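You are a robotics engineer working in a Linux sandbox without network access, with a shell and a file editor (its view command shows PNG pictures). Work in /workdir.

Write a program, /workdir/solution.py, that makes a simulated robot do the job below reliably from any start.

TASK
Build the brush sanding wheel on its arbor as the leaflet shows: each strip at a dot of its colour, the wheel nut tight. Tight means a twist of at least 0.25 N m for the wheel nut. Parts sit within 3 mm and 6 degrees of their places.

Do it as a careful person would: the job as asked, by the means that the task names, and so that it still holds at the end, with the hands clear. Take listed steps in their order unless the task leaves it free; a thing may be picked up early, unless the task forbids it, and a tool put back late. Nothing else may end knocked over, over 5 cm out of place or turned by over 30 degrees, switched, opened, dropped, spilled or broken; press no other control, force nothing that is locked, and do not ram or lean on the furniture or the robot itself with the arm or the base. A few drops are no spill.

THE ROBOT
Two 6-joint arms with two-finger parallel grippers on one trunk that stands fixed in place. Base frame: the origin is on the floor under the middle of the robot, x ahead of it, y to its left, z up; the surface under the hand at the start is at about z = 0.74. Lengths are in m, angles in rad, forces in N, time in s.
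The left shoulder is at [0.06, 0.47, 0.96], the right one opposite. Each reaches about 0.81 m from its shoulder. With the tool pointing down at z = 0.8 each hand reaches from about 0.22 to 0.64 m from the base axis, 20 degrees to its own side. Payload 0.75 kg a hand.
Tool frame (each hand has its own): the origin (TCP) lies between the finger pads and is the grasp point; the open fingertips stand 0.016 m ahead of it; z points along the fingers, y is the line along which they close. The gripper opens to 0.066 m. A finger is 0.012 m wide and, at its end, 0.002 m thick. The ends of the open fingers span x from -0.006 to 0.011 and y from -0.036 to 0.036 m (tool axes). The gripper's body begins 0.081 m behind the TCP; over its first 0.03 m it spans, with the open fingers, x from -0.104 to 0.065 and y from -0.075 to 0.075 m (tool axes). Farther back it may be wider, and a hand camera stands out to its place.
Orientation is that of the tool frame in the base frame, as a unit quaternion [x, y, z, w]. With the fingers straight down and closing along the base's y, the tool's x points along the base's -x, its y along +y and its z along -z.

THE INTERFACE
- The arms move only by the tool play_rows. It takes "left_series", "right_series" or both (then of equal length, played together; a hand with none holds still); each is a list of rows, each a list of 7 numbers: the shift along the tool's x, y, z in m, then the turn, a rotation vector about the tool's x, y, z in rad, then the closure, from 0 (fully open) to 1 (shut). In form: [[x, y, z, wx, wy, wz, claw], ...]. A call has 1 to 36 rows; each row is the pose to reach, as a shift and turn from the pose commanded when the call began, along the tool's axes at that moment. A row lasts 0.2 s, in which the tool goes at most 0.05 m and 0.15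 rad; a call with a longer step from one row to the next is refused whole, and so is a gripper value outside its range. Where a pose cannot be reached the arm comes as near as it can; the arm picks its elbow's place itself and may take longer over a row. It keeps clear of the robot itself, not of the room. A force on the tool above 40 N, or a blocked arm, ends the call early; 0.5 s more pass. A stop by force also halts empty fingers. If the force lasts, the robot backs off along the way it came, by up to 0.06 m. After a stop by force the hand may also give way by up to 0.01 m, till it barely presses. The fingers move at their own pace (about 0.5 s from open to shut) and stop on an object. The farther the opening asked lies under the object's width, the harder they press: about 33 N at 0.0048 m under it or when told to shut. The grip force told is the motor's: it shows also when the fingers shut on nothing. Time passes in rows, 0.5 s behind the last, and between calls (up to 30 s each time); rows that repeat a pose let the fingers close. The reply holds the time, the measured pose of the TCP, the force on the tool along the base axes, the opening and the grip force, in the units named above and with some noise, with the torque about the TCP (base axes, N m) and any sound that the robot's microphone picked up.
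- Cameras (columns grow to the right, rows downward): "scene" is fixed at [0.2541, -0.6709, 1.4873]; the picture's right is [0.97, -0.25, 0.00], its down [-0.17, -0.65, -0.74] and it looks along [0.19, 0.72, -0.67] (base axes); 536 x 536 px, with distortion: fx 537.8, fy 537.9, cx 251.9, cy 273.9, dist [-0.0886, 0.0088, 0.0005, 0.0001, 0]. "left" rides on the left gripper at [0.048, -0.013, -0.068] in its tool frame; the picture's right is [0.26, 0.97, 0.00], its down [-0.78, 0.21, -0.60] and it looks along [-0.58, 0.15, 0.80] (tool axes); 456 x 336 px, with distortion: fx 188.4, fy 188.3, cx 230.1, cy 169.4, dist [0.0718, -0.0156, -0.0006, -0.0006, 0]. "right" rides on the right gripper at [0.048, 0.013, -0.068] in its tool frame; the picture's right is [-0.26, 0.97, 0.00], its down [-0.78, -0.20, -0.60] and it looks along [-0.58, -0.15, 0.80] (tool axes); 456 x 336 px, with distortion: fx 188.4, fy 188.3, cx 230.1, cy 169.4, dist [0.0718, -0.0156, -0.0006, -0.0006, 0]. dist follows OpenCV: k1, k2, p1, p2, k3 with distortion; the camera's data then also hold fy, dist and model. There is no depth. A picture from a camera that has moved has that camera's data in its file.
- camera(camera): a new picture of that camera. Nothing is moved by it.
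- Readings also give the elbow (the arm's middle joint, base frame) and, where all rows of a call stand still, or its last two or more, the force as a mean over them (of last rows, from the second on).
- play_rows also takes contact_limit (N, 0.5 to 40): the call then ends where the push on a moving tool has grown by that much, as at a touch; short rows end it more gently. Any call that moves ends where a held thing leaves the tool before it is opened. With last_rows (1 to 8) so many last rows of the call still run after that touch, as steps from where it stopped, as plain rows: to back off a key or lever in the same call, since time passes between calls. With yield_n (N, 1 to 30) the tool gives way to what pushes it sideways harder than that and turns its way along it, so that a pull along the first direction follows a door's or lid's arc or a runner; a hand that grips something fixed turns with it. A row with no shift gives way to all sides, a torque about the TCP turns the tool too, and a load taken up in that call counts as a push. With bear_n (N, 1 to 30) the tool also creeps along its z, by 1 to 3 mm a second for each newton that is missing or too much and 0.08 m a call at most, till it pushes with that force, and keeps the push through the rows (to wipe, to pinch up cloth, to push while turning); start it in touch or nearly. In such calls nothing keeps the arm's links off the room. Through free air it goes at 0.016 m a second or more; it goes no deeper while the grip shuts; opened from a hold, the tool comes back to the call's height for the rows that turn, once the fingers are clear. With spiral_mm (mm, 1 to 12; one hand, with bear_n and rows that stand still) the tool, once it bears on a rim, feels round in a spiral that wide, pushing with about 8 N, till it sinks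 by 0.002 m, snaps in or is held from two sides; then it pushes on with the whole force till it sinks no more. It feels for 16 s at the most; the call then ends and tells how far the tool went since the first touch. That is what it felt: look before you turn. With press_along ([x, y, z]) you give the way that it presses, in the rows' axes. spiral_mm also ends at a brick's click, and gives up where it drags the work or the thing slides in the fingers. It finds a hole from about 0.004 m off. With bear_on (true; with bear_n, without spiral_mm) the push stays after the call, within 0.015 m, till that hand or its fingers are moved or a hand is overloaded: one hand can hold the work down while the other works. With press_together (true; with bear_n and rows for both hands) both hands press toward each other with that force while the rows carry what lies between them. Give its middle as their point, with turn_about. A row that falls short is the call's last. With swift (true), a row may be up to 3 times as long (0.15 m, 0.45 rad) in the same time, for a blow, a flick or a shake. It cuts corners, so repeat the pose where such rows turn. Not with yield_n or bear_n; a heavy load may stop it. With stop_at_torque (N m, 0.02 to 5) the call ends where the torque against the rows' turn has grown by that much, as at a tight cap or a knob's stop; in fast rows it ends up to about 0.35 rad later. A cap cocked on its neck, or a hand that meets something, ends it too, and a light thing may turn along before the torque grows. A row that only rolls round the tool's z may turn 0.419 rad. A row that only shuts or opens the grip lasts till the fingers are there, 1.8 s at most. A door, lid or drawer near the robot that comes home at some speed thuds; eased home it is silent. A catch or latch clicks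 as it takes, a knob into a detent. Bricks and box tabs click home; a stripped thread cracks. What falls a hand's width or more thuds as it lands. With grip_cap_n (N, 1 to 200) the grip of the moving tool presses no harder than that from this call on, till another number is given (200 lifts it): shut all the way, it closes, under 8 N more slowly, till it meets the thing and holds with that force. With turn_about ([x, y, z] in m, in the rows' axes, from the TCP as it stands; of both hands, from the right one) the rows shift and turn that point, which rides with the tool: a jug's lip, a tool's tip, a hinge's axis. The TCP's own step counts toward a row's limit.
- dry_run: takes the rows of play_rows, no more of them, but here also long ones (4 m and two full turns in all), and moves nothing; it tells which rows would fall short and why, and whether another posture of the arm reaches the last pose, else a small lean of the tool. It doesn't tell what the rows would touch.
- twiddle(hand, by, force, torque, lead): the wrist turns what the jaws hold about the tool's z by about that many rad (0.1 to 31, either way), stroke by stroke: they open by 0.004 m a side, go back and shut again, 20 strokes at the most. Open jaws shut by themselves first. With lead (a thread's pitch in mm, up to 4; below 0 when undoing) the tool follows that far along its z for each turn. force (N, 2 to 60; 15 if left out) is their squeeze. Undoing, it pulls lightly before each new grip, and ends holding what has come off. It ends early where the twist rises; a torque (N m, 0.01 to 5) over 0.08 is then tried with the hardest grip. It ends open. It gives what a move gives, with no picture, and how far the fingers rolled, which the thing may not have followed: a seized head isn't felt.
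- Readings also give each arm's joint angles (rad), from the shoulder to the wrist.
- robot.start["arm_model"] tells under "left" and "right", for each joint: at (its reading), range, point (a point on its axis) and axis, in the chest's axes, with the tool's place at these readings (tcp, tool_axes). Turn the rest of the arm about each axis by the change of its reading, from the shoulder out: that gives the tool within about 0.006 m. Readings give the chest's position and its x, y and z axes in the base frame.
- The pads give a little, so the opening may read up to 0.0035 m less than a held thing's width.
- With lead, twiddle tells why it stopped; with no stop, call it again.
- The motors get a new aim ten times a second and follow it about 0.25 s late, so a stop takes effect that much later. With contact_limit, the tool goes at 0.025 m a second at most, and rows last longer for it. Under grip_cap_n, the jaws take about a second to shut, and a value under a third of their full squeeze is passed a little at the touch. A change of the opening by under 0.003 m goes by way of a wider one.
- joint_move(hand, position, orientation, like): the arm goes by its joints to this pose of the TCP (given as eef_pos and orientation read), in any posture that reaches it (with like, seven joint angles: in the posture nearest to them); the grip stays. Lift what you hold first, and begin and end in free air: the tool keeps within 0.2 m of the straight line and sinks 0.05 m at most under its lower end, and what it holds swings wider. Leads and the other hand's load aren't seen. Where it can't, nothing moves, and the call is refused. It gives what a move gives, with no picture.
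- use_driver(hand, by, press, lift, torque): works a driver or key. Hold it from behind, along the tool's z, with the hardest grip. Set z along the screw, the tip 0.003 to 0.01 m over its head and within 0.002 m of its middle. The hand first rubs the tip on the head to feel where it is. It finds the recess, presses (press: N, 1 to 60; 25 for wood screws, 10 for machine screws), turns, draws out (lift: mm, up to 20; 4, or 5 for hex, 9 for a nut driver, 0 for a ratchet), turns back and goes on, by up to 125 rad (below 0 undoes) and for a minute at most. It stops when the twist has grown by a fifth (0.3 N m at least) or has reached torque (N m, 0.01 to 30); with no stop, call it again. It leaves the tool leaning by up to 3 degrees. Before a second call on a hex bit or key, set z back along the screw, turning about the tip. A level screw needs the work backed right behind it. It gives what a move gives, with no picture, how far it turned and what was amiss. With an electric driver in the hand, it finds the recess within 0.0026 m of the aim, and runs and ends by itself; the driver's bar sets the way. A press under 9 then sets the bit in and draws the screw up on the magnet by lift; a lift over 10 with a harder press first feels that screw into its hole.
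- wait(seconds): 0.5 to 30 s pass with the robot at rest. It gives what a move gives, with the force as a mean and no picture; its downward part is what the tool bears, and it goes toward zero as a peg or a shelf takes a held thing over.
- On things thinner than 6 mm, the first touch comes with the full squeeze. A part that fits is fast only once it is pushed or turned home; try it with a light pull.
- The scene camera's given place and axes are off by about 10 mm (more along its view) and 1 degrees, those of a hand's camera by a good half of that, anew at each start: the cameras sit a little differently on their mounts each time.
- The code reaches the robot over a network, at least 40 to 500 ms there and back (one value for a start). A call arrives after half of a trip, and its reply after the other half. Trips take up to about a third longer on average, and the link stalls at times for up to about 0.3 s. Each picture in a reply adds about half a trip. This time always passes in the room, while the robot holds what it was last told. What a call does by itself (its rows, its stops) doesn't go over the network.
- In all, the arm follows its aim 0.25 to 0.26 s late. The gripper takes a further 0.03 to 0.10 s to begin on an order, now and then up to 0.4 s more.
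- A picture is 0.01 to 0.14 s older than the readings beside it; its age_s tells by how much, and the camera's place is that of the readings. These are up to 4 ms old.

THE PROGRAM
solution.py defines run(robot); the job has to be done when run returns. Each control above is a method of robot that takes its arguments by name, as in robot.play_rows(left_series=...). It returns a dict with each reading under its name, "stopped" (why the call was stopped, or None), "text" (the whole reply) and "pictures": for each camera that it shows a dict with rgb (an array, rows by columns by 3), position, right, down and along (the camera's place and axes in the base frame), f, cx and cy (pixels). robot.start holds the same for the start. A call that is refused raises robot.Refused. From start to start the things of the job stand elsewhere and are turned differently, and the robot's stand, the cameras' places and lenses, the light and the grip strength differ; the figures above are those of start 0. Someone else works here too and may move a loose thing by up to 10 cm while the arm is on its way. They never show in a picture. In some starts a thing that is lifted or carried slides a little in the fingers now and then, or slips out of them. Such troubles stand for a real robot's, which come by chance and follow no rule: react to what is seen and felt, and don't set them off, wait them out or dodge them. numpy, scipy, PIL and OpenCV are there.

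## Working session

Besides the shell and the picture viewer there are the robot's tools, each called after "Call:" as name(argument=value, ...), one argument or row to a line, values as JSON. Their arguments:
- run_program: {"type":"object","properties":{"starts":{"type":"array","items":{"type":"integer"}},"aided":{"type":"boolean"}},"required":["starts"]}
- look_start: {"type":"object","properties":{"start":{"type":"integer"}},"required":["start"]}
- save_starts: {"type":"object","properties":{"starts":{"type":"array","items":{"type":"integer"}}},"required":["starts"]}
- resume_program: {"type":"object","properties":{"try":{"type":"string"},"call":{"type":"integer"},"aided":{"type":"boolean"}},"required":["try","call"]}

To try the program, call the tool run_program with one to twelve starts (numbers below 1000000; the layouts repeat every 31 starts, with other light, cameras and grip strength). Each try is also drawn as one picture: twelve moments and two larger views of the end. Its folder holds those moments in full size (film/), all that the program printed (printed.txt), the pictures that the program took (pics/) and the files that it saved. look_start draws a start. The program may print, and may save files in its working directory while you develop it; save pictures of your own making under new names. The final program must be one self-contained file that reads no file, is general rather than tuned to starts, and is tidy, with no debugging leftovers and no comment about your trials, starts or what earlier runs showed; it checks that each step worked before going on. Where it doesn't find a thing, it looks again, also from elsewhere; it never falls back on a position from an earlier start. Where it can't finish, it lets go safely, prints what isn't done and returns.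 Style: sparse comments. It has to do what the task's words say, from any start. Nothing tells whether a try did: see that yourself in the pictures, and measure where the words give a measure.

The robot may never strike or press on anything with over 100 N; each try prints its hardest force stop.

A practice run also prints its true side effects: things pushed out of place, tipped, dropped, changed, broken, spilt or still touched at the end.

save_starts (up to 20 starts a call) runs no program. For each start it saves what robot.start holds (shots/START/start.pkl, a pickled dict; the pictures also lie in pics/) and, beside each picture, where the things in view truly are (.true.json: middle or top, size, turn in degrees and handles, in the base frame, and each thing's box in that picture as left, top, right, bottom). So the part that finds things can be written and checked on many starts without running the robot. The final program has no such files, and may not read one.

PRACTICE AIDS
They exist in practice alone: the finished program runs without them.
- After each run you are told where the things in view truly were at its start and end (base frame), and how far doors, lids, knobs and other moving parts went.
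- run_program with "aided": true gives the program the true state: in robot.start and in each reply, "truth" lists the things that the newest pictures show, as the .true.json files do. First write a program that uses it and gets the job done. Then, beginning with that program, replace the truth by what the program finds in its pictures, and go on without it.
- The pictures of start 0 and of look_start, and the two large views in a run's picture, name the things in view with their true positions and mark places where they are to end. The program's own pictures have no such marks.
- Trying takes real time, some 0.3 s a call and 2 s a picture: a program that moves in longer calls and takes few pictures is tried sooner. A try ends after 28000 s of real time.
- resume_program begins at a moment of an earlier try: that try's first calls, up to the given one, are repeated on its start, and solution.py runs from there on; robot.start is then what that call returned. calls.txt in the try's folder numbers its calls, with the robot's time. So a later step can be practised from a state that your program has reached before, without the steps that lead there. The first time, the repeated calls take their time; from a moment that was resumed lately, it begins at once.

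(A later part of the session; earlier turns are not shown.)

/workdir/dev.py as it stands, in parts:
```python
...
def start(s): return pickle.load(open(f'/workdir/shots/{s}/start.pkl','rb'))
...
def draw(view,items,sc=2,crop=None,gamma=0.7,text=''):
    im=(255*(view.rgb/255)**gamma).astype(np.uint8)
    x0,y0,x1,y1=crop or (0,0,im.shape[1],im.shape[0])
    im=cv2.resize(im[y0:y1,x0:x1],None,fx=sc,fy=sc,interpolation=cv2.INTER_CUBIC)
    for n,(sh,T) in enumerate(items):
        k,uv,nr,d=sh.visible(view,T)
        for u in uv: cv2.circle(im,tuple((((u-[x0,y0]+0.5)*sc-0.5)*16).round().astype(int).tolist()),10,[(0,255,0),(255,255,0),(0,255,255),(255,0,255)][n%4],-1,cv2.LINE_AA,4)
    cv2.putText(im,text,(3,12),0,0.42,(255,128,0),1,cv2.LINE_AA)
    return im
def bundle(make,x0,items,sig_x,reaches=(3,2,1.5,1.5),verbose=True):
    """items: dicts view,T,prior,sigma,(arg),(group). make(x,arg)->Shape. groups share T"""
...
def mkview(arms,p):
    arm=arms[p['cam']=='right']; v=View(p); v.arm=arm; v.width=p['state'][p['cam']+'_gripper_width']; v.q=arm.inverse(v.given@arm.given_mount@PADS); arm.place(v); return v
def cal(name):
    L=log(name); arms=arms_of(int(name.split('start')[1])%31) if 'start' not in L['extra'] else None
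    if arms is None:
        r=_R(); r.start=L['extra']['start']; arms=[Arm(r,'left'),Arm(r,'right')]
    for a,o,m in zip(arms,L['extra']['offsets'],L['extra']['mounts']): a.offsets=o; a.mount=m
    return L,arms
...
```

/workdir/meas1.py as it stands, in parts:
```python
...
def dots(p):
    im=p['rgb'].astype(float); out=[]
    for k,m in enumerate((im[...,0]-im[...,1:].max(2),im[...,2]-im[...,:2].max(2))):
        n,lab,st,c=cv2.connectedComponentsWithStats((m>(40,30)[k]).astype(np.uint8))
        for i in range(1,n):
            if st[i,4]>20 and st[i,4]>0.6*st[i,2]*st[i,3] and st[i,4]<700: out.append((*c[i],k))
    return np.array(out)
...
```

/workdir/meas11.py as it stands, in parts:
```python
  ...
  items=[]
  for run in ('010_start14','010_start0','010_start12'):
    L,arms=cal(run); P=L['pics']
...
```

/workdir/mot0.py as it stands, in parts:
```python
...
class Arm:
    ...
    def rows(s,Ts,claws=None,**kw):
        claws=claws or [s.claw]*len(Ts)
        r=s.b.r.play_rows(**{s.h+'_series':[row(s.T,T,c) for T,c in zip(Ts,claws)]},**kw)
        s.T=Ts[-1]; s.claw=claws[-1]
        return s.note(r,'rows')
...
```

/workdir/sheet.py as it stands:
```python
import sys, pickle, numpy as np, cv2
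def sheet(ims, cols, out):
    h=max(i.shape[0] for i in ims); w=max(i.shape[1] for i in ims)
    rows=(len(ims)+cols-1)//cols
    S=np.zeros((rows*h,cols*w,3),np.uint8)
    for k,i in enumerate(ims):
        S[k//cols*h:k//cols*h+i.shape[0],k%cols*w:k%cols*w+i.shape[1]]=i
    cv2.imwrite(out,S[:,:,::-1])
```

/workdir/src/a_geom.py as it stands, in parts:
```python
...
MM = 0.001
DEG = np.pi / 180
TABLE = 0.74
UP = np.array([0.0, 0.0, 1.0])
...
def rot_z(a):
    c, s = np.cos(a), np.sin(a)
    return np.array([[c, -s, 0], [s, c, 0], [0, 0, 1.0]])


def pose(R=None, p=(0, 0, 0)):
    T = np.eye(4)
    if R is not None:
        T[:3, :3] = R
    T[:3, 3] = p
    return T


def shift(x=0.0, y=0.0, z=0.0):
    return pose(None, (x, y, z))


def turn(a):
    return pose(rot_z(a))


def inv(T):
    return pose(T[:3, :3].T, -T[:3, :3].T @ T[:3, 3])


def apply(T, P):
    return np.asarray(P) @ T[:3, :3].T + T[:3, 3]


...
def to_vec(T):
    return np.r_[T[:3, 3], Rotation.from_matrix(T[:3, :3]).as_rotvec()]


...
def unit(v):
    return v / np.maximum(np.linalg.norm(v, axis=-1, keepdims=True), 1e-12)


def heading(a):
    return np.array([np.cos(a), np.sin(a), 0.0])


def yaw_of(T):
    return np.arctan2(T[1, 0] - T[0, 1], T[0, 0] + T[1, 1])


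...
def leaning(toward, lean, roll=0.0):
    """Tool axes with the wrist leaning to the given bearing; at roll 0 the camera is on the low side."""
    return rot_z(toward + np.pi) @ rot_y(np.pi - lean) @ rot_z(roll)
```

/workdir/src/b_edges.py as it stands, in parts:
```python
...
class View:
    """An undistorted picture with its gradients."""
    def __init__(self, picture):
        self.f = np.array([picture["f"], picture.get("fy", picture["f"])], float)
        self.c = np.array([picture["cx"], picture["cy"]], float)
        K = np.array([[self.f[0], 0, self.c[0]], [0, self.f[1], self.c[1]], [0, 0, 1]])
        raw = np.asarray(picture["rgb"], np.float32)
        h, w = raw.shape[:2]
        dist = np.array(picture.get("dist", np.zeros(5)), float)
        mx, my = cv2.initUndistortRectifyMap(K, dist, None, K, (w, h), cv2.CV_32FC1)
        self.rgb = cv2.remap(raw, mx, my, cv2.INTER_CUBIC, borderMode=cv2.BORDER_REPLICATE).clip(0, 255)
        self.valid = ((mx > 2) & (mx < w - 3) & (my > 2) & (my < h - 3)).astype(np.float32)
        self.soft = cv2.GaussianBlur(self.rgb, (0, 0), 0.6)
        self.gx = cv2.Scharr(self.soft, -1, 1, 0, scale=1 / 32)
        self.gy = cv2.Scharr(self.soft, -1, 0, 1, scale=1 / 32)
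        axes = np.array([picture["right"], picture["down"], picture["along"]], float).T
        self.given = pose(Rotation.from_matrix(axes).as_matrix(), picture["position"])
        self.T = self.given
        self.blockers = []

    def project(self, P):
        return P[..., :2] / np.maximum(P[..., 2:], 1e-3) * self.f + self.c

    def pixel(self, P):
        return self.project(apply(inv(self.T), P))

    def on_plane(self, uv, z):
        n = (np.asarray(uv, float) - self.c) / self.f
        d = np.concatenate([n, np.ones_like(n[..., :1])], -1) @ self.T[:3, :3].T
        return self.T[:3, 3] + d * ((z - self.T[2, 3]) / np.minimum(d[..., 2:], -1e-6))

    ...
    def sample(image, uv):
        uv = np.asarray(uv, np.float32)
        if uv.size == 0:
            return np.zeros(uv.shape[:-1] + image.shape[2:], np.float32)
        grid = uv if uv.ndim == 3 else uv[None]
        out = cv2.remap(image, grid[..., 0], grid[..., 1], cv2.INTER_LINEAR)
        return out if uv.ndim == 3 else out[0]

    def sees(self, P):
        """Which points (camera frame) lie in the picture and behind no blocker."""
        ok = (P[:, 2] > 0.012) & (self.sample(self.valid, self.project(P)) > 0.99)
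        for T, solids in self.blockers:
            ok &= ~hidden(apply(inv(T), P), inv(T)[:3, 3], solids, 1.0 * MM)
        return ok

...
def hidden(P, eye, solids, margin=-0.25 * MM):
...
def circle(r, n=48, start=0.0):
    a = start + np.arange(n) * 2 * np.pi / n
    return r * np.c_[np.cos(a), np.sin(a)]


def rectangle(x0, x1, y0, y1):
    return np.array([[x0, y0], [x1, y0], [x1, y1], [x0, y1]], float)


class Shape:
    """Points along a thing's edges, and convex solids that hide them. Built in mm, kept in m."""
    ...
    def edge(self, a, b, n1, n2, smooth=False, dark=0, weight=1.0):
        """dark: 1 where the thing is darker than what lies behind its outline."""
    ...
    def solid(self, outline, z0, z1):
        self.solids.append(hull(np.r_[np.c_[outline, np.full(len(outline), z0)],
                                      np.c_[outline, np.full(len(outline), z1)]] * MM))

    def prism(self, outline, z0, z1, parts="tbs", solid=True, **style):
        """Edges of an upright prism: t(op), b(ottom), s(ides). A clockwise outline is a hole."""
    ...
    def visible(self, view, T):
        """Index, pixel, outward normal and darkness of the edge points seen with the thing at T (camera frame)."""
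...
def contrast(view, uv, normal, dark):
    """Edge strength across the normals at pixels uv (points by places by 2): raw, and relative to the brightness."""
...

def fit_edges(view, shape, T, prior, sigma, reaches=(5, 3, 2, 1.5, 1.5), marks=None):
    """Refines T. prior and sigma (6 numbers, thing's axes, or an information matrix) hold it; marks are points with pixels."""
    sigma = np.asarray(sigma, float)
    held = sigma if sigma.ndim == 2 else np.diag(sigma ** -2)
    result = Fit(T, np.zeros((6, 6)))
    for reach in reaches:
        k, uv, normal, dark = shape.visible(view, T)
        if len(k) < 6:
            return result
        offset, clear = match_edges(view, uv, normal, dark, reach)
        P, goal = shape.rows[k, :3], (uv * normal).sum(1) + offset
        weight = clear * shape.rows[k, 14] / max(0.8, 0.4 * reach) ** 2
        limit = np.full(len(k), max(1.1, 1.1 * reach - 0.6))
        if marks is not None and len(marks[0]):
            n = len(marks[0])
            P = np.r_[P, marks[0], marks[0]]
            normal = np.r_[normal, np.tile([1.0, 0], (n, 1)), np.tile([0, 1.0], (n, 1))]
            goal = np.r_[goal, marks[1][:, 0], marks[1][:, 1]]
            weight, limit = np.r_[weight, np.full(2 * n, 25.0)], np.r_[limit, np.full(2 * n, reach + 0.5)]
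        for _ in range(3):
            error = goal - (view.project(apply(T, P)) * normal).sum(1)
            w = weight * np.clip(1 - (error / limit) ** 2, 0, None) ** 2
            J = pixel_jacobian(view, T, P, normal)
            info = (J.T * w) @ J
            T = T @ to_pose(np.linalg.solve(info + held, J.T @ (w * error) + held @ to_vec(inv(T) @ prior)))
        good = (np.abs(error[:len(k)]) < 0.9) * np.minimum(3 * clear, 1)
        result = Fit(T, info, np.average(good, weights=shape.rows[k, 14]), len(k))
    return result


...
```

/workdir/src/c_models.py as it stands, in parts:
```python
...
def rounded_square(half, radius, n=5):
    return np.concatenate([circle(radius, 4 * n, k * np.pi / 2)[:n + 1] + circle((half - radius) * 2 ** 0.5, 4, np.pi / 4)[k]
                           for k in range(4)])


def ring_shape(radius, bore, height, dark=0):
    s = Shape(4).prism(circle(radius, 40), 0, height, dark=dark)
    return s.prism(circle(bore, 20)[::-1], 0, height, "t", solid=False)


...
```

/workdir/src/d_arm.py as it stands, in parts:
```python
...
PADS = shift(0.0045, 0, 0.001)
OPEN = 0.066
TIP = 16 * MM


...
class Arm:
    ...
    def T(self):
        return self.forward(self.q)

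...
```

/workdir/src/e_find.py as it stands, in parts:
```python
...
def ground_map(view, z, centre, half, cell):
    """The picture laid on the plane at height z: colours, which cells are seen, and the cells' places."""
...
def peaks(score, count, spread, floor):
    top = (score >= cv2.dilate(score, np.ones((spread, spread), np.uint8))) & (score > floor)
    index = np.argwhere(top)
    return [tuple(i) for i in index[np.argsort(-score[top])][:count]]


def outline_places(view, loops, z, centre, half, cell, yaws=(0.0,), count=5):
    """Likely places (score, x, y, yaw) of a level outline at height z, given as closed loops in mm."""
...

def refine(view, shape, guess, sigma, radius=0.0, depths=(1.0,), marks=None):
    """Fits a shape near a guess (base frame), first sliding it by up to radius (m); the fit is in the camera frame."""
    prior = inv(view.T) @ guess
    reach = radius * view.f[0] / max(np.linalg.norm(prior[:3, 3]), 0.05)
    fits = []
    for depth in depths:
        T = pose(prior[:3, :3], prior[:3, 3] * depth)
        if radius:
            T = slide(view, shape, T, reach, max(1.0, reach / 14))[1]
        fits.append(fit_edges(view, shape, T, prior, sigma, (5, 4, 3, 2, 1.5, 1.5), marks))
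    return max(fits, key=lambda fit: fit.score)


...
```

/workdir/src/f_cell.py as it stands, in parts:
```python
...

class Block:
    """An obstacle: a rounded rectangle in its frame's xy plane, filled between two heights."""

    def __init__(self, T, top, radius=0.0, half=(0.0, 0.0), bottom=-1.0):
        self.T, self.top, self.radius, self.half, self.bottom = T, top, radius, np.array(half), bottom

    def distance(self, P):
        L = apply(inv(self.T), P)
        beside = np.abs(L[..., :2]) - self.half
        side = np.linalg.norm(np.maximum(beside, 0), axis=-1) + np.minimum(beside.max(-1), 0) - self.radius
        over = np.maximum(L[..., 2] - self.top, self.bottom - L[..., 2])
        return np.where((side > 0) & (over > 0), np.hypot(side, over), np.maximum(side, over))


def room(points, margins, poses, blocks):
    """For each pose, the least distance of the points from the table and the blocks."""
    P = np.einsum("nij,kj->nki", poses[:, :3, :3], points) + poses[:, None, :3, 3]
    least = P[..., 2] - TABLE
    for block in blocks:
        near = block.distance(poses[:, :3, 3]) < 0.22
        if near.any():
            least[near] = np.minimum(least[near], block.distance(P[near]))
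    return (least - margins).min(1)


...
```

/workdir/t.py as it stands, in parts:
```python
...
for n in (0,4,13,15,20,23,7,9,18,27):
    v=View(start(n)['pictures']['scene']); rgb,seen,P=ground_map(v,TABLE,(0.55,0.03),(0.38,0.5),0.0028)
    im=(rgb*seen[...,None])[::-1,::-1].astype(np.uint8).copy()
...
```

View /workdir/v/a.png

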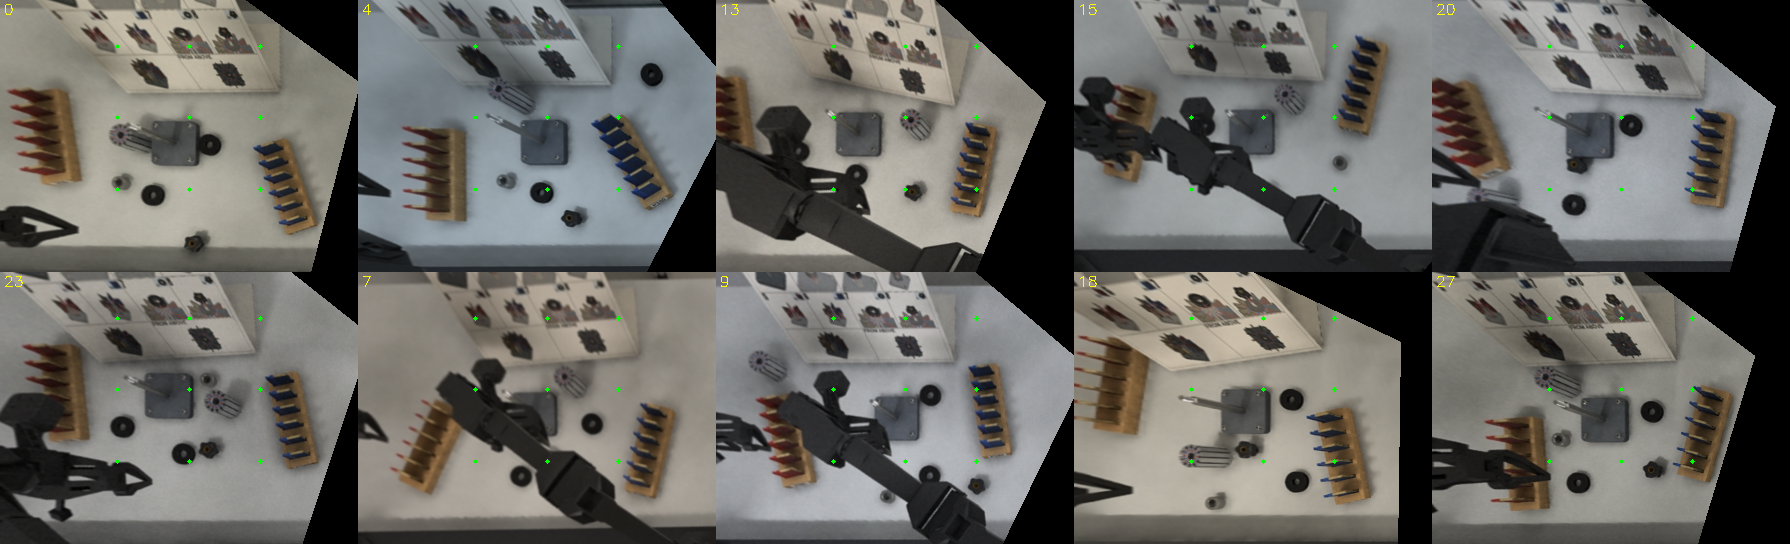

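```bash
cd /workdir && cat > meas12.py <<'E'
from dev import *
v=View(start(0)['pictures']['scene'])
def und(u): 
    p=start(0)['pictures']['scene']; K=np.array([[v.f[0],0,v.c[0]],[0,v.f[1],v.c[1]],[0,0,1]]); return cv2.undistortPoints(np.array([[u]],float),K,np.array(p['dist']),P=K)[0,0]
A,B=v.on_plane(und((338,237)),TABLE),v.on_plane(und((443,397)),TABLE); e=unit(A-B); r=v.on_plane(und((418,128)),TABLE)-v.T[:3,3]
C=v.T[:3,3]+r*((A-v.T[:3,3])@e/(r@e)); print(A,B,np.linalg.norm(A-B),C-A)
def leaf(x,arg=None):
    w,back,h=x; s=Shape(10); n=unit(np.array([-h,0,back]))
    c=np.array([[0,-w,1],[0,w,1],[back,w,h],[back,-w,h]],float)
    for a,b in zip(c,np.roll(c,-1,0)):
        out=unit(np.cross(n,b-a)); out*=np.sign(out@(a-c.mean(0))); s.edge(a,b,n,out)
    return s
x0=[np.linalg.norm(A-B)*500,(C-A)[0]*1000,(C-A)[2]*1000]; items=[]
for run in ('010_start14','010_start0','010_start12'):
    L,arms=cal(run); V=[mkview(arms,p) for p in L['pics'][:24]]; c=[]
    for w in V:
        for sc,x,y,yaw in outline_places(w,[np.array([[0,-x0[0]],[0,x0[0]]])],TABLE,(0.72,0.03),(0.16,0.45),0.004,np.arange(-15,16,1.5)*DEG,2):
            if x>L['extra']['plate'][0,3]+0.08: c.append((sc,x,y,yaw))
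    c=sorted(c,reverse=True)[:4]; print(np.array(c))
    G=shift(*c[0][1:3],TABLE)@turn(c[0][3])
    def tot(G): return sum(f.score*f.count for f in [refine(w,leaf(x0),G,[.003]*3+[.01]*3) for w in V])
    G=max((G@shift(0,dy) for dy in np.arange(-.08,.081,.016)),key=tot); print(run,G[:3,3],tot(G))
    for w in V:
        f=refine(w,leaf(x0),G,[.003]*3+[.01]*3,0.008)
        if f.count>50 and f.score>0.25: items.append(dict(view=w,T=f.T,prior=inv(w.T)@G,sigma=[.004,.008,.002,.008,.008,.02]))
print(len(items)); x=bundle(leaf,x0,items,[10,20,20],(8,6,5,4,3,2))
sheet([draw(it['view'],[(leaf(x),it['T'])],1) for it in items[::max(1,len(items)//8)][:8]],4,'v/a.png')
E
time python3 meas12.py
```

```text
[0.678 0.193 0.74 ] [ 0.693 -0.253  0.74 ] 0.44578690186799064 [0.147 0.005 0.247]
[[ 0.747  0.644 -0.108 -0.052]
 [ 0.729  0.644 -0.092 -0.026]
 [ 0.665  0.856 -0.116 -0.052]
 [ 0.655  0.852 -0.188 -0.052]]
010_start14 [ 0.644 -0.108  0.74 ] 717.0134509820491
[[ 0.641  0.68  -0.016  0.026]
 [ 0.641  0.676  0.112  0.026]
 [ 0.594  0.612  0.144 -0.105]
 [ 0.594  0.668 -0.02   0.   ]]
010_start0 [ 0.681 -0.048  0.74 ] 912.3159397877753
[[ 0.691  0.68   0.148 -0.236]
 [ 0.686  0.652  0.052 -0.079]
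 [ 0.684  0.672  0.076 -0.079]
 [ 0.68   0.668  0.044 -0.052]]
010_start12 [0.673 0.117 0.74 ] 377.50591963529587
33
8 rms 1.785 [221.65 141.26 246.34]
6 rms 1.115 [221.3  139.42 246.01]
5 rms 0.857 [221.04 138.6  246.07]
4 rms 0.658 [220.74 138.7  246.31]
3 rms 0.513 [220.57 138.76 246.45]
2 rms 0.376 [220.11 138.88 246.43]
sd [0.64 0.92 0.49]
real	0m12.593s
user	0m12.382s
sys	0m0.375s
```

```bash
cd /workdir && python3 - <<'E'
import re
s=open('src/c_models.py').read()
s=s[:s.index('def ring_shape')]+'''def ring_shape(radius, bore, low, high, dark=0):
    s = Shape(4).prism(circle(radius, 40), low, high, dark=dark)
    return s.prism(circle(bore, 20)[::-1], low, high, "t", solid=False)


PLATE_TOP, HEX_TOP, STUD_TOP = 12.4 * MM, 104.2 * MM, 124.2 * MM
SLOT_RADIUS, DOT_RADIUS, STRIP_HEIGHT = 22.1 * MM, 15.5 * MM, 60 * MM
STAR = circle(1, 40) * (21.1 + 2.7 * np.cos(np.arange(40) * np.pi / 4))[:, None]


def plate_shape():
    s = Shape(4).prism(rounded_square(60, 12.5), 0, PLATE_TOP / MM)
    s.prism(circle(17 / 3 ** 0.5, 6), PLATE_TOP / MM, HEX_TOP / MM, "ts")
    return s.prism(circle(5, 16), HEX_TOP / MM, STUD_TOP / MM, "ts")


def hub_shape():
    """The x axis points to a corner of the bore, where a blue dot lies."""
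    s = Shape(3)
    slot = np.array([[28.95, -1.72], [24.7, -1.72], [24.7, -3.3], [19.5, -3.3], [19.5, 3.3], [24.7, 3.3], [24.7, 1.72],
                     [28.95, 1.72], [28.47, 5.53], [27.42, 9.44]])
    turns = [rot_z(k * np.pi / 6)[:2, :2].T for k in range(12)]
    for R in turns:
        s.prism((circle(2.57, 8) + [DOT_RADIUS / MM, 0]) @ R, 0, 60, "t", solid=False)
    s.prism(np.concatenate([slot @ R for R in turns]), 0, 60, "t", solid=False)
    s.prism(circle(11.3, 6)[::-1], 0, 60, "t", solid=False)
    s.spacing = 5
    return s.prism(circle(28.9, 36), 0, 60, "bs", weight=0.5)


def nut_shape():
    s = Shape(4).prism(STAR, 11.1, 23, solid=False, dark=1).prism(circle(12.7, 20), 0, 11.1, "bs", dark=1)
    s.solid(circle(19, 10), 11.1, 23)
    return s.prism(circle(7.9, 16), 23, 23.8, "t", solid=False)


def strip_shape():
    """Origin under the bead, x toward the brush; the cloth faces -y."""
    bead, neck, holder = rectangle(-2.2, 2.2, -2.85, 2.85), rectangle(2.2, 7.7, -1.4, 1.4), rectangle(7.7, 17, -3.55, 3.55)
    profile = np.array([bead[0], bead[1], neck[0], neck[1], *holder, neck[2], neck[3], bead[2], bead[3]])
    s = Shape(2).prism(profile, 3, 60, "ts", solid=False).prism(holder, 0, 60, "b")
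    s.prism(rectangle(-1.3, 1.3, -1.95, 1.95), 0, 3, "b")
    s.solid(bead, 3, 60)
    s.solid(neck, 0, 60)
    s.spacing = 3
    return s.prism(np.array([[17, -3.15], [52.8, -3.15], [50.8, 2.85], [17, 2.85]]), 0.5, 59, weight=0.6)


def leaflet_shape():
    s, corners = Shape(10), np.array([[0, -220, 1], [0, 220, 1], [139, 220, 246], [139, -220, 246]], float)
    face = unit(np.cross(corners[3] - corners[0], corners[1] - corners[0]))
    for a, b in zip(corners, np.roll(corners, -1, 0)):
        s.edge(a, b, face, unit(np.cross(face, b - a)))
    return s


PLATE, LEAFLET = plate_shape(), leaflet_shape()


# ---------------------------------------------------------------- kinds of parts

def is_red(c):
    return c[..., 0] > 1.45 * np.maximum(c[..., 1], c[..., 2]) + 0.02


def is_blue(c):
    return (c[..., 2] > 1.3 * c[..., 0] + 0.02) & (c[..., 2] > 1.1 * c[..., 1])


def is_wood(c):
    return (c[..., 0] > 1.3 * c[..., 2] + 0.02) & (c[..., 1] > 1.12 * c[..., 2]) & (c[..., 0] < 1.6 * c[..., 1])


def is_dark(c):
    return c.max(-1) < 0.5


def is_grey(c):
    return (c.min(-1) > 0.3) & (c.max(-1) < 1.25 * c.min(-1))


class Block:
    """An obstacle: a rounded rectangle in its frame's xy plane, filled between two heights."""

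    def __init__(self, T, top, radius=0.0, half=(0.0, 0.0), bottom=0.0):
        self.T, self.top, self.radius, self.half, self.bottom = T, top, radius, np.array(half), bottom

    def at(self, T):
        return Block(T @ self.T, self.top, self.radius, self.half, self.bottom)

    def distance(self, P):
        L = apply(inv(self.T), P)
        beside = np.abs(L[..., :2]) - self.half
        side = np.linalg.norm(np.maximum(beside, 0), axis=-1) + np.minimum(beside.max(-1), 0) - self.radius
        over = np.maximum(L[..., 2] - self.top, self.bottom - L[..., 2])
        return np.where((side > 0) & (over > 0), np.hypot(side, over), np.maximum(side, over))

    def surface(self):
        around = circle(1, 12, np.pi / 12)
        outline = np.r_[self.radius * around + np.sign(around) * self.half, [(0, 0)]]
        return apply(self.T, [(x, y, z) for x, y in outline for z in np.linspace(self.bottom, self.top, 3)])


class Grasp:
    """The tool's pose in a part's frame, the width that is pinched, and how little this hold is liked."""

    def __init__(self, tip, toward, lean, width, cost=0.0):
        self.T = pose(leaning(toward, lean), tip) @ shift(z=-TIP)
        self.width, self.opening, self.cost = width, min(width + 0.022, OPEN), cost


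class Kind:
    """A sort of part: edges, bulk, symmetry, coloured spots (points in mm, normal, test), top outline and grasps."""

    def __init__(self, name, shape, block, folds, spots, outline=None, grasps=()):
        self.name, self.shape, self.block, self.spots, self.outline, self.grasps = name, shape, block, spots, outline, grasps
        self.round = folds > 12
        self.turns = np.array([turn(2 * np.pi * k / folds) for k in range(folds)])
        self.points = block.surface()
        self.middle = apply(block.T, [0, 0, block.top / 2])


def round_grasps(width, floor, beyond, liked, bearings=(0.0,)):
    """Pinches across the axis: the fingertips' lowest corner is at the floor's height, and so far beyond the axis."""
    return [Grasp(-beyond * heading(toward) + (floor + 4.8 * MM * np.sin(lean)) * UP, toward, lean, width, abs(lean - liked))
            for toward in bearings for lean in np.arange(10, 56, 5) * DEG]


def strip_grasps():
    """From end to end with the hand beside the strip, or across the holder with the hand over the bead or the brush."""
    def grasp(x, toward, lean, width, cost):
        return Grasp(np.array([x, 0, 0.051]) + 0.009 * leaning(toward, lean)[:, 2], toward, lean, width, cost)

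    leans = np.arange(10, 56, 5) * DEG
    return ([grasp(0.0252, side * np.pi / 2, lean, 0.0535, abs(lean - 0.5) + 6 * max(lean - 0.75, 0))
             for side in (-1, 1) for lean in leans] +
            [grasp(0.012, toward, lean, 0.0063, cost + abs(lean - 0.5) + 4 * max(lean - 0.75, 0))
             for toward, cost in ((np.pi, 1.2), (0, 2.5)) for lean in leans])


def level(points, z):
    return np.c_[points, np.full(len(points), z)]


def strip_kind(name, colour):
    faces = [(np.array([(x, y, z) for x in xs for z in range(8, 60, 11)], float), np.sign(y) * np.array([0, 1, 0]), test)
             for xs, y, test in (((12, 25, 42), -3.6, colour), ((12,), 3.6, colour), ((28, 42), 3, is_wood))]
    top = level([(0, 0), (10, 0), (12, 0), (14, 0)], 60), UP, colour
    back = np.array([(-2.2, 0, z) for z in range(8, 60, 11)]), np.array([-1, 0, 0]), colour
    return Kind(name, strip_shape(), Block(shift(0.0252), STRIP_HEIGHT, half=(0.0274, 0.0036)), 1, faces + [top, back],
                grasps=strip_grasps())


OPEN, TIP = 0.066, 16 * MM
COLLAR = Kind("spacer collar", ring_shape(17.8, 10.5, 0.5, 15.5), Block(shift(), 0.016, 0.018), 36,
              [(level(circle(14.2, 12), 16), UP, is_grey)], [circle(17.8), circle(10.5)],
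              round_grasps(0.036, 2.5 * MM, 7 * MM, 0.7))
FLANGE = Kind("flange", ring_shape(28.7, 10.5, 0.7, 9.3, 1), Block(shift(), 0.010, 0.029), 36,
              [(level(circle(r, 12), 10), UP, is_dark) for r in (16, 25)], [circle(28.7), circle(10.5)],
              round_grasps(0.058, 1.5 * MM, 6 * MM, 0.6))
HUB = Kind("hub", hub_shape(), Block(shift(), 0.060, 0.029), 6,
           [(level(circle(15.5, 6, start), 60), UP, test) for start, test in ((0, is_blue), (np.pi / 6, is_red))], None,
           round_grasps(0.058, 32 * MM, 8 * MM, 0.5, np.arange(4) * 15 * DEG))
NUT = Kind("wheel nut", nut_shape(), Block(shift(), 0.024, 0.024), 5,
           [(level(circle(14, 10), 23.5), UP, is_dark)], [STAR],
           round_grasps(0.043, 8 * MM, 6 * MM, 0.6, np.array([18, 54]) * DEG))
COARSE, FINE = strip_kind("coarse strip", is_red), strip_kind("fine strip", is_blue)
RACK = Kind("rack", Shape(6).prism(rectangle(-127, 127, -40, 40), 0, 22.6), Block(shift(), 0.024, half=(0.13, 0.04)), 2,
            [(level([(x, y) for x in range(-120, 121, 20) for y in (-35, 35)], 23), UP, is_wood)])
POCKETS = [shift(0.04 * k - 0.101, 0.025, 0.008) @ turn(-np.pi / 2) for k in range(6)]


class Thing:
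    """A part at pose T (None while unknown or in a hand); held is its pose in the tool's frame."""

    def __init__(self, kind, T=None):
        self.kind, self.T, self.held, self.rack, self.fitted = kind, T, None, None, False

    def block(self):
        return self.kind.block.at(self.T)
'''
open('src/c_models.py','w').write(s)
s=open('src/b_edges.py').read()
s=s.replace('''        axes = np.array([picture["right"]''','''        few = self.soft[::4, ::4].reshape(-1, 3)
        self.white = few[np.argsort(few.sum(1))[len(few) * 6 // 10:len(few) * 9 // 10]].mean(0) + 1
        axes = np.array([picture["right"]''')
s=s.replace("self.rgb = cv2.remap(raw","rgb = cv2.remap(raw").replace("cv2.GaussianBlur(self.rgb,","cv2.GaussianBlur(rgb,")
s=s.replace(", reaches=(5, 3, 2, 1.5, 1.5), marks=None):",", reaches):").replace(" hold it; marks are points with pixels."," hold it.")
a=s.index("        if marks is not None"); b=s.index("        for _ in range(3):")
s=s[:a]+s[b:]
s=s.replace("limit = np.full(len(k), max(1.1, 1.1 * reach - 0.6))","limit = max(1.1, 1.1 * reach - 0.6)").replace("error[:len(k)]","error")
open('src/b_edges.py','w').write(s)
s=open('src/d_arm.py').read()
s=s.replace("OPEN = 0.066\nTIP = 16 * MM\n","BACK_OFF = np.array([8, 12, 12, 14, 14, 14]) * 1e-3\n")
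open('src/d_arm.py','w').write(s)
s=open('src/e_find.py').read()
s=s.replace(", depths=(1.0,), marks=None):",", depths=(1.0,)):").replace(", 1.5, 1.5), marks))",", 1.5, 1.5)))")
open('src/e_find.py','w').write(s)
s=open('src/f_cell.py').read()
s=s[:s.index('class Block')]+s[s.index('def room'):]
open('src/f_cell.py','w').write(s)
s=open('dev.py').read()
s=s.replace("view.rgb/255","view.soft/255")
open('dev.py','w').write(s)
E
cat >> src/e_find.py <<'E'


def paint(view, kind, T):
    """The share of the kind's coloured spots that look right with the thing at T (camera frame); None if few are seen."""
    eye, hits = inv(T)[:3, 3], []
    for points, normal, test in kind.spots:
        P = points * MM
        P = P[(unit(eye - P) @ normal > 0.12) & view.sees(apply(T, P))]
        P = P[~hidden(P + 0.5 * MM * normal, eye, kind.shape.solids)]
        hits += list(test(view.sample(view.soft, view.project(apply(T, P))) / view.white))
    return np.mean(hits) if len(hits) >= 4 else None


def rest_sigma(kind, across, yaw):
    """How far a thing that rests on something level may differ from a guess."""
    return [across, across, 1.5 * MM, 0.015, 0.015, 0.002 if kind.round else yaw]


def sight(view, kind, guess, sigma, radius=0.0, depths=(1.0,)):
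    """A fit of the kind near a guess, whose score also counts colour and how much of the thing is in view."""
    fit = refine(view, kind.shape, guess, sigma, radius, depths)
    colour = paint(view, kind, fit.T)
    fit.score *= (0.8 if colour is None else min(1.0, 0.15 + 1.2 * colour)) * min(1.0, fit.count / (0.3 * len(kind.shape.rows)))
    fit.world = view.T @ fit.T
    return fit


def dot_places(view, z, centre, half, cell=1.5 * MM):
    """Likely places (score, x, y, yaw) of the hub's ring of alternating dots."""
    rgb, seen, P = ground_map(view, z, centre, half, cell)
    rgb = rgb / view.white
    blueness = ((rgb[..., 2] - rgb[..., 0]) / (rgb.sum(2) + 0.3) * seen).astype(np.float32)
    s = np.arange(-14, 15) * cell
    w = s[:, None] + 1j * s
    ring = np.exp(-((np.abs(w) - DOT_RADIUS) / 0.0025) ** 2)
    kernel = ring / ring.sum() * np.exp(6j * np.angle(w))
    answer = sum(k * cv2.filter2D(blueness, -1, part(kernel).astype(np.float32)) for k, part in ((1, np.real), (1j, np.imag)))
    score = np.abs(answer).astype(np.float32)
    return [(score[i], *P[i][:2], np.angle(answer[i]) / 6) for i in peaks(score, 2, 21, 0.02)]


def find_round(views, kind, floor=TABLE):
    """Poses of upright things of a round kind, the surest first."""
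    found = []
    for view in views:
        z = floor + kind.block.top - MM
        centre = view.on_plane(view.c - [0, 40], z)
        centre = view.T[:3, 3] + (centre - view.T[:3, 3]) * min(1.0, 0.3 / np.linalg.norm(centre - view.T[:3, 3]))
        if kind is HUB:
            places = dot_places(view, z, centre, (0.3, 0.3))
        else:
            yaws = (0.0,) if kind.round else np.arange(0, 72, 12) * DEG
            places = outline_places(view, kind.outline, z, centre, (0.3, 0.3), 0.002, yaws, 4)
        for _, x, y, yaw in places:
            fit = sight(view, kind, shift(x, y, floor) @ turn(yaw), rest_sigma(kind, 0.005, 0.1), 0.003)
            if fit.score > 0.45:
                found.append((fit.score * min(1.0, 0.3 / np.linalg.norm(fit.T[:3, 3])), view, fit.world))
    clusters = []
    for score, view, T in sorted(found, key=lambda f: -f[0]):
        near = [c for c in clusters if np.linalg.norm(c[1][:3, 3] - T[:3, 3]) < 0.015]
        if near:
            near[0][0].setdefault(view, score)
        else:
            clusters.append(({view: score}, T))
    return sorted(((sum(scores.values()), upright(T)) for scores, T in clusters), key=lambda c: -c[0])


def combine(views, kind, T, across, yaw):
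    """The level pose of a thing near T on which the views agree, and its best score."""
    fits = [sight(view, kind, T, rest_sigma(kind, across, yaw), across) for view in views]
    weights = np.array([fit.score ** 3 * fit.count / np.linalg.norm(fit.T[:3, 3]) ** 2 for fit in fits]) + 1e-9
    move = np.average([to_vec(inv(T) @ fit.world) for fit in fits], axis=0, weights=weights)
    return T @ shift(*move[:2]) @ turn(move[5]), max(fit.score for fit in fits)


def find_racks(views):
    """Poses of the racks, each turned so that its strips' beads lie toward +y, with the kind of strips in it."""
    centre, half, cell = (0.52, 0.03), (0.36, 0.62), 0.004
    votes = total = 0
    for view in views:
        rgb, seen, P = ground_map(view, TABLE + 0.015, centre, half, cell)
        weight = seen / np.linalg.norm(P - view.T[:3, 3], axis=-1) ** 2
        votes = votes + weight * is_wood(rgb / view.white)
        total = total + weight * ~(is_red(rgb / view.white) | is_blue(rgb / view.white))
    wood = (votes / np.maximum(total, 1e-6) - 0.4 * (total > 0)).astype(np.float32)
    s = np.arange(-40, 41) * cell
    found = []
    for yaw in np.arange(-90, 90, 3) * DEG:
        w = (s[:, None] + 1j * s) * np.exp(-1j * yaw)
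        inside = (np.abs(w.real) < 0.128) & (np.abs(w.imag) < 0.041)
        score = cv2.filter2D(wood, -1, (inside / inside.sum()).astype(np.float32), borderType=cv2.BORDER_CONSTANT)
        found += [(score[i], *P[i][:2], yaw) for i in peaks(score, 3, 31, 0.2)]
    racks = []
    for _, x, y, yaw in sorted(found, reverse=True):
        if all(np.hypot(x - T[0, 3], y - T[1, 3]) > 0.15 for T, _ in racks):
            T = shift(x, y, TABLE) @ turn(yaw)
            near = [view for view in views if np.linalg.norm(view.T[:3, 3] - T[:3, 3]) < 0.42]
            for across in (0.012, 0.004):
                T = combine(near or views, RACK, T, across, 0.05)[0]
            options = [(T @ R, kind) for R in RACK.turns for kind in (COARSE, FINE)]
            racks.append(max(options, key=lambda o: sum(painted(near, o[1], o[0] @ pocket) for pocket in POCKETS)))
    return racks


def painted(views, kind, T):
    shares = [paint(view, kind, inv(view.T) @ T) for view in views]
    return np.mean([s for s in shares if s is not None] or [0.0])


def find_leaflet(views, plate):
    """The leaflet's pose: its foot is a long line behind the plate, along which its outline is slid."""
    foot, lines = [np.array([[0, -220.0], [0, 220]])], []
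    for view in views:
        lines += outline_places(view, foot, TABLE, plate[:2, 3] + [0.17, 0], (0.12, 0.45), 0.004, np.arange(-21, 22, 1.5) * DEG, 2)
    options = []
    for _, x, y, yaw in sorted((line for line in lines if line[1] > plate[0, 3] + 0.07), reverse=True)[:8]:
        T = shift(x, y, TABLE) @ turn(yaw) @ shift(y=plate[1, 3] - y)
        steps, score = np.arange(-0.15, 0.15, 0.003), 0
        for view in views:
            k, _, normal, dark = LEAFLET.visible(view, inv(view.T) @ T)
            uv = view.pixel(apply(T, LEAFLET.rows[k, None, :3] + steps[:, None] * [0, 1, 0]))
            if len(k):
                clear = [contrast(view, uv + d * normal[:, None], normal, dark)[1] for d in (-3, -1.5, 0, 1.5, 3)]
                score = score + np.minimum(np.max(clear, 0) / 0.05, 1).sum(0)
        options.append((np.max(score), T @ shift(y=steps[np.argmax(score)])))
    return max(options, key=lambda option: option[0])[1] if options else None
E
cat >> src/a_geom.py <<'E'


def upright(T):
    return shift(*T[:3, 3]) @ turn(yaw_of(T))
E
cat > t.py <<'E'
from dev import *
for run in ('010_start14','010_start0','010_start12'):
    L,arms=cal(run); P=L['pics']; V=[mkview(arms,p) for p in P[:24]]
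    tr={(t['name'],tuple(t['centre'])):t for p in P[:24] for t in p['truth']}.values()
    print(run,[(t['name'][:6],t['centre'][:2],t['yaw']) for t in tr if 'strip' not in t['name']])
    for kind in (COLLAR,FLANGE,HUB,NUT):
        t0=time.time(); F=find_round(V,kind); print(kind.name,round(time.time()-t0,1),[(round(float(s),2),T[:3,3].round(3).tolist(),round(yaw_of(T)/DEG)) for s,T in F[:4]])
    t0=time.time()
    for T,kind in find_racks(V):
        c=np.array([apply(T@p,[0.025,0,0.03]) for p in POCKETS]); ts=np.array([t['centre'] for t in tr if kind.name[:4] in t['name']])
        print(kind.name,T[:3,3],round(yaw_of(T)/DEG),((c[:,None]-ts)[np.arange(6),np.linalg.norm(c[:,None]-ts,axis=2).argmin(1)][[0,5],:2]*1000).round(1).tolist(),[round(float(painted(V,kind,T@p)),2) for p in POCKETS])
    t1=time.time(); T=find_leaflet(V[:14],L['extra']['plate']); print('leaflet',T[:3,3],yaw_of(T),t1-t0,time.time()-t1)
E
python3 t.py
```

```text
010_start14 [('spacer', [0.426, -0.017], -178.0), ('flange', [0.547, 0.143], -2.0), ('flange', [0.544, -0.169], 51.0), ('slotte', [0.428, 0.137], 146.0)]
spacer collar 1.5 [(5.31, [0.434, -0.014, 0.74], 0)]
flange 1.6 [(8.11, [0.551, -0.168, 0.741], 0), (7.51, [0.555, 0.143, 0.74], 0), (0.38, [0.542, -0.153, 0.74], 0)]
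hub 1.5 [(7.02, [0.435, 0.138, 0.739], -3)]
wheel nut 2.8 [(1.43, [0.41, -0.092, 0.74], 33)]
coarse strip [0.535 0.334 0.74 ] 9 [[6.3, 6.2], [7.8, -1.0]] [0.5, 0.73, 0.75, 0.78, 0.81, 0.68]
fine strip [ 0.451 -0.285  0.74 ] 8 [[5.8, 0.6], [6.0, 1.7]] [0.74, 0.64, 0.53, 0.52, 0.39, 0.48]
leaflet [ 0.655 -0.075  0.74 ] -0.026179938779914945 1.9253437519073486 1.8201773166656494
010_start0 [('spacer', [0.414, 0.178], -41.0), ('flange', [0.382, 0.094], -7.0), ('flange', [0.523, -0.059], 138.0), ('slotte', [0.527, 0.124], -1.0)]
spacer collar 1.5 [(2.05, [0.414, 0.174, 0.741], 0), (0.44, [0.614, 0.142, 0.74], 0), (0.42, [0.616, 0.158, 0.74], 0), (0.33, [0.57, 0.135, 0.74], 0)]
flange 1.5 [(9.53, [0.523, -0.06, 0.74], 0), (4.91, [0.383, 0.092, 0.739], 0)]
hub 1.2 [(6.09, [0.528, 0.124, 0.739], 29)]
wheel nut 2.7 [(0.73, [0.249, -0.033, 0.74], 48)]
coarse strip [0.539 0.356 0.74 ] 10 [[0.4, 0.8], [0.4, 0.4]] [0.85, 0.71, 0.78, 0.77, 0.76, 0.61]
fine strip [ 0.406 -0.281  0.74 ] 20 [[-2.0, -1.2], [-1.6, -1.1]] [0.68, 0.76, 0.65, 0.72, 0.59, 0.63]
leaflet [ 0.676 -0.047  0.74 ] 0.026179938779914945 1.6920125484466553 1.8414368629455566
010_start12 [('spacer', [0.352, -0.061], 75.0), ('flange', [0.377, 0.025], -63.0), ('flange', [0.541, -0.076], -6.0), ('slotte', [0.502, 0.224], 79.0), ('leafle', [0.758, 0.045], -94.0)]
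spacer collar 1.5 [(1.56, [0.355, -0.058, 0.74], 0), (0.32, [0.544, 0.255, 0.74], 0), (0.29, [0.87, -0.009, 0.74], 0)]
flange 1.5 [(8.44, [0.545, -0.074, 0.74], 0), (3.1, [0.382, 0.026, 0.739], 0)]
hub 1.0 [(3.26, [0.505, 0.226, 0.739], -10)]
wheel nut 2.5 [(0.83, [0.384, -0.179, 0.74], 28)]
coarse strip [0.566 0.332 0.74 ] -4 [[2.0, 2.5], [2.5, 3.8]] [0.85, 0.77, 0.61, 0.62, 0.67, 0.7]
fine strip [ 0.622 -0.298  0.74 ] 13 [[2.7, 2.8], [3.3, 2.1]] [0.57, 0.57, 0.58, 0.64, 0.65, 0.55]
leaflet [0.67  0.048 0.74 ] -0.07853981633974483 1.5645861625671387 1.7025234699249268
```

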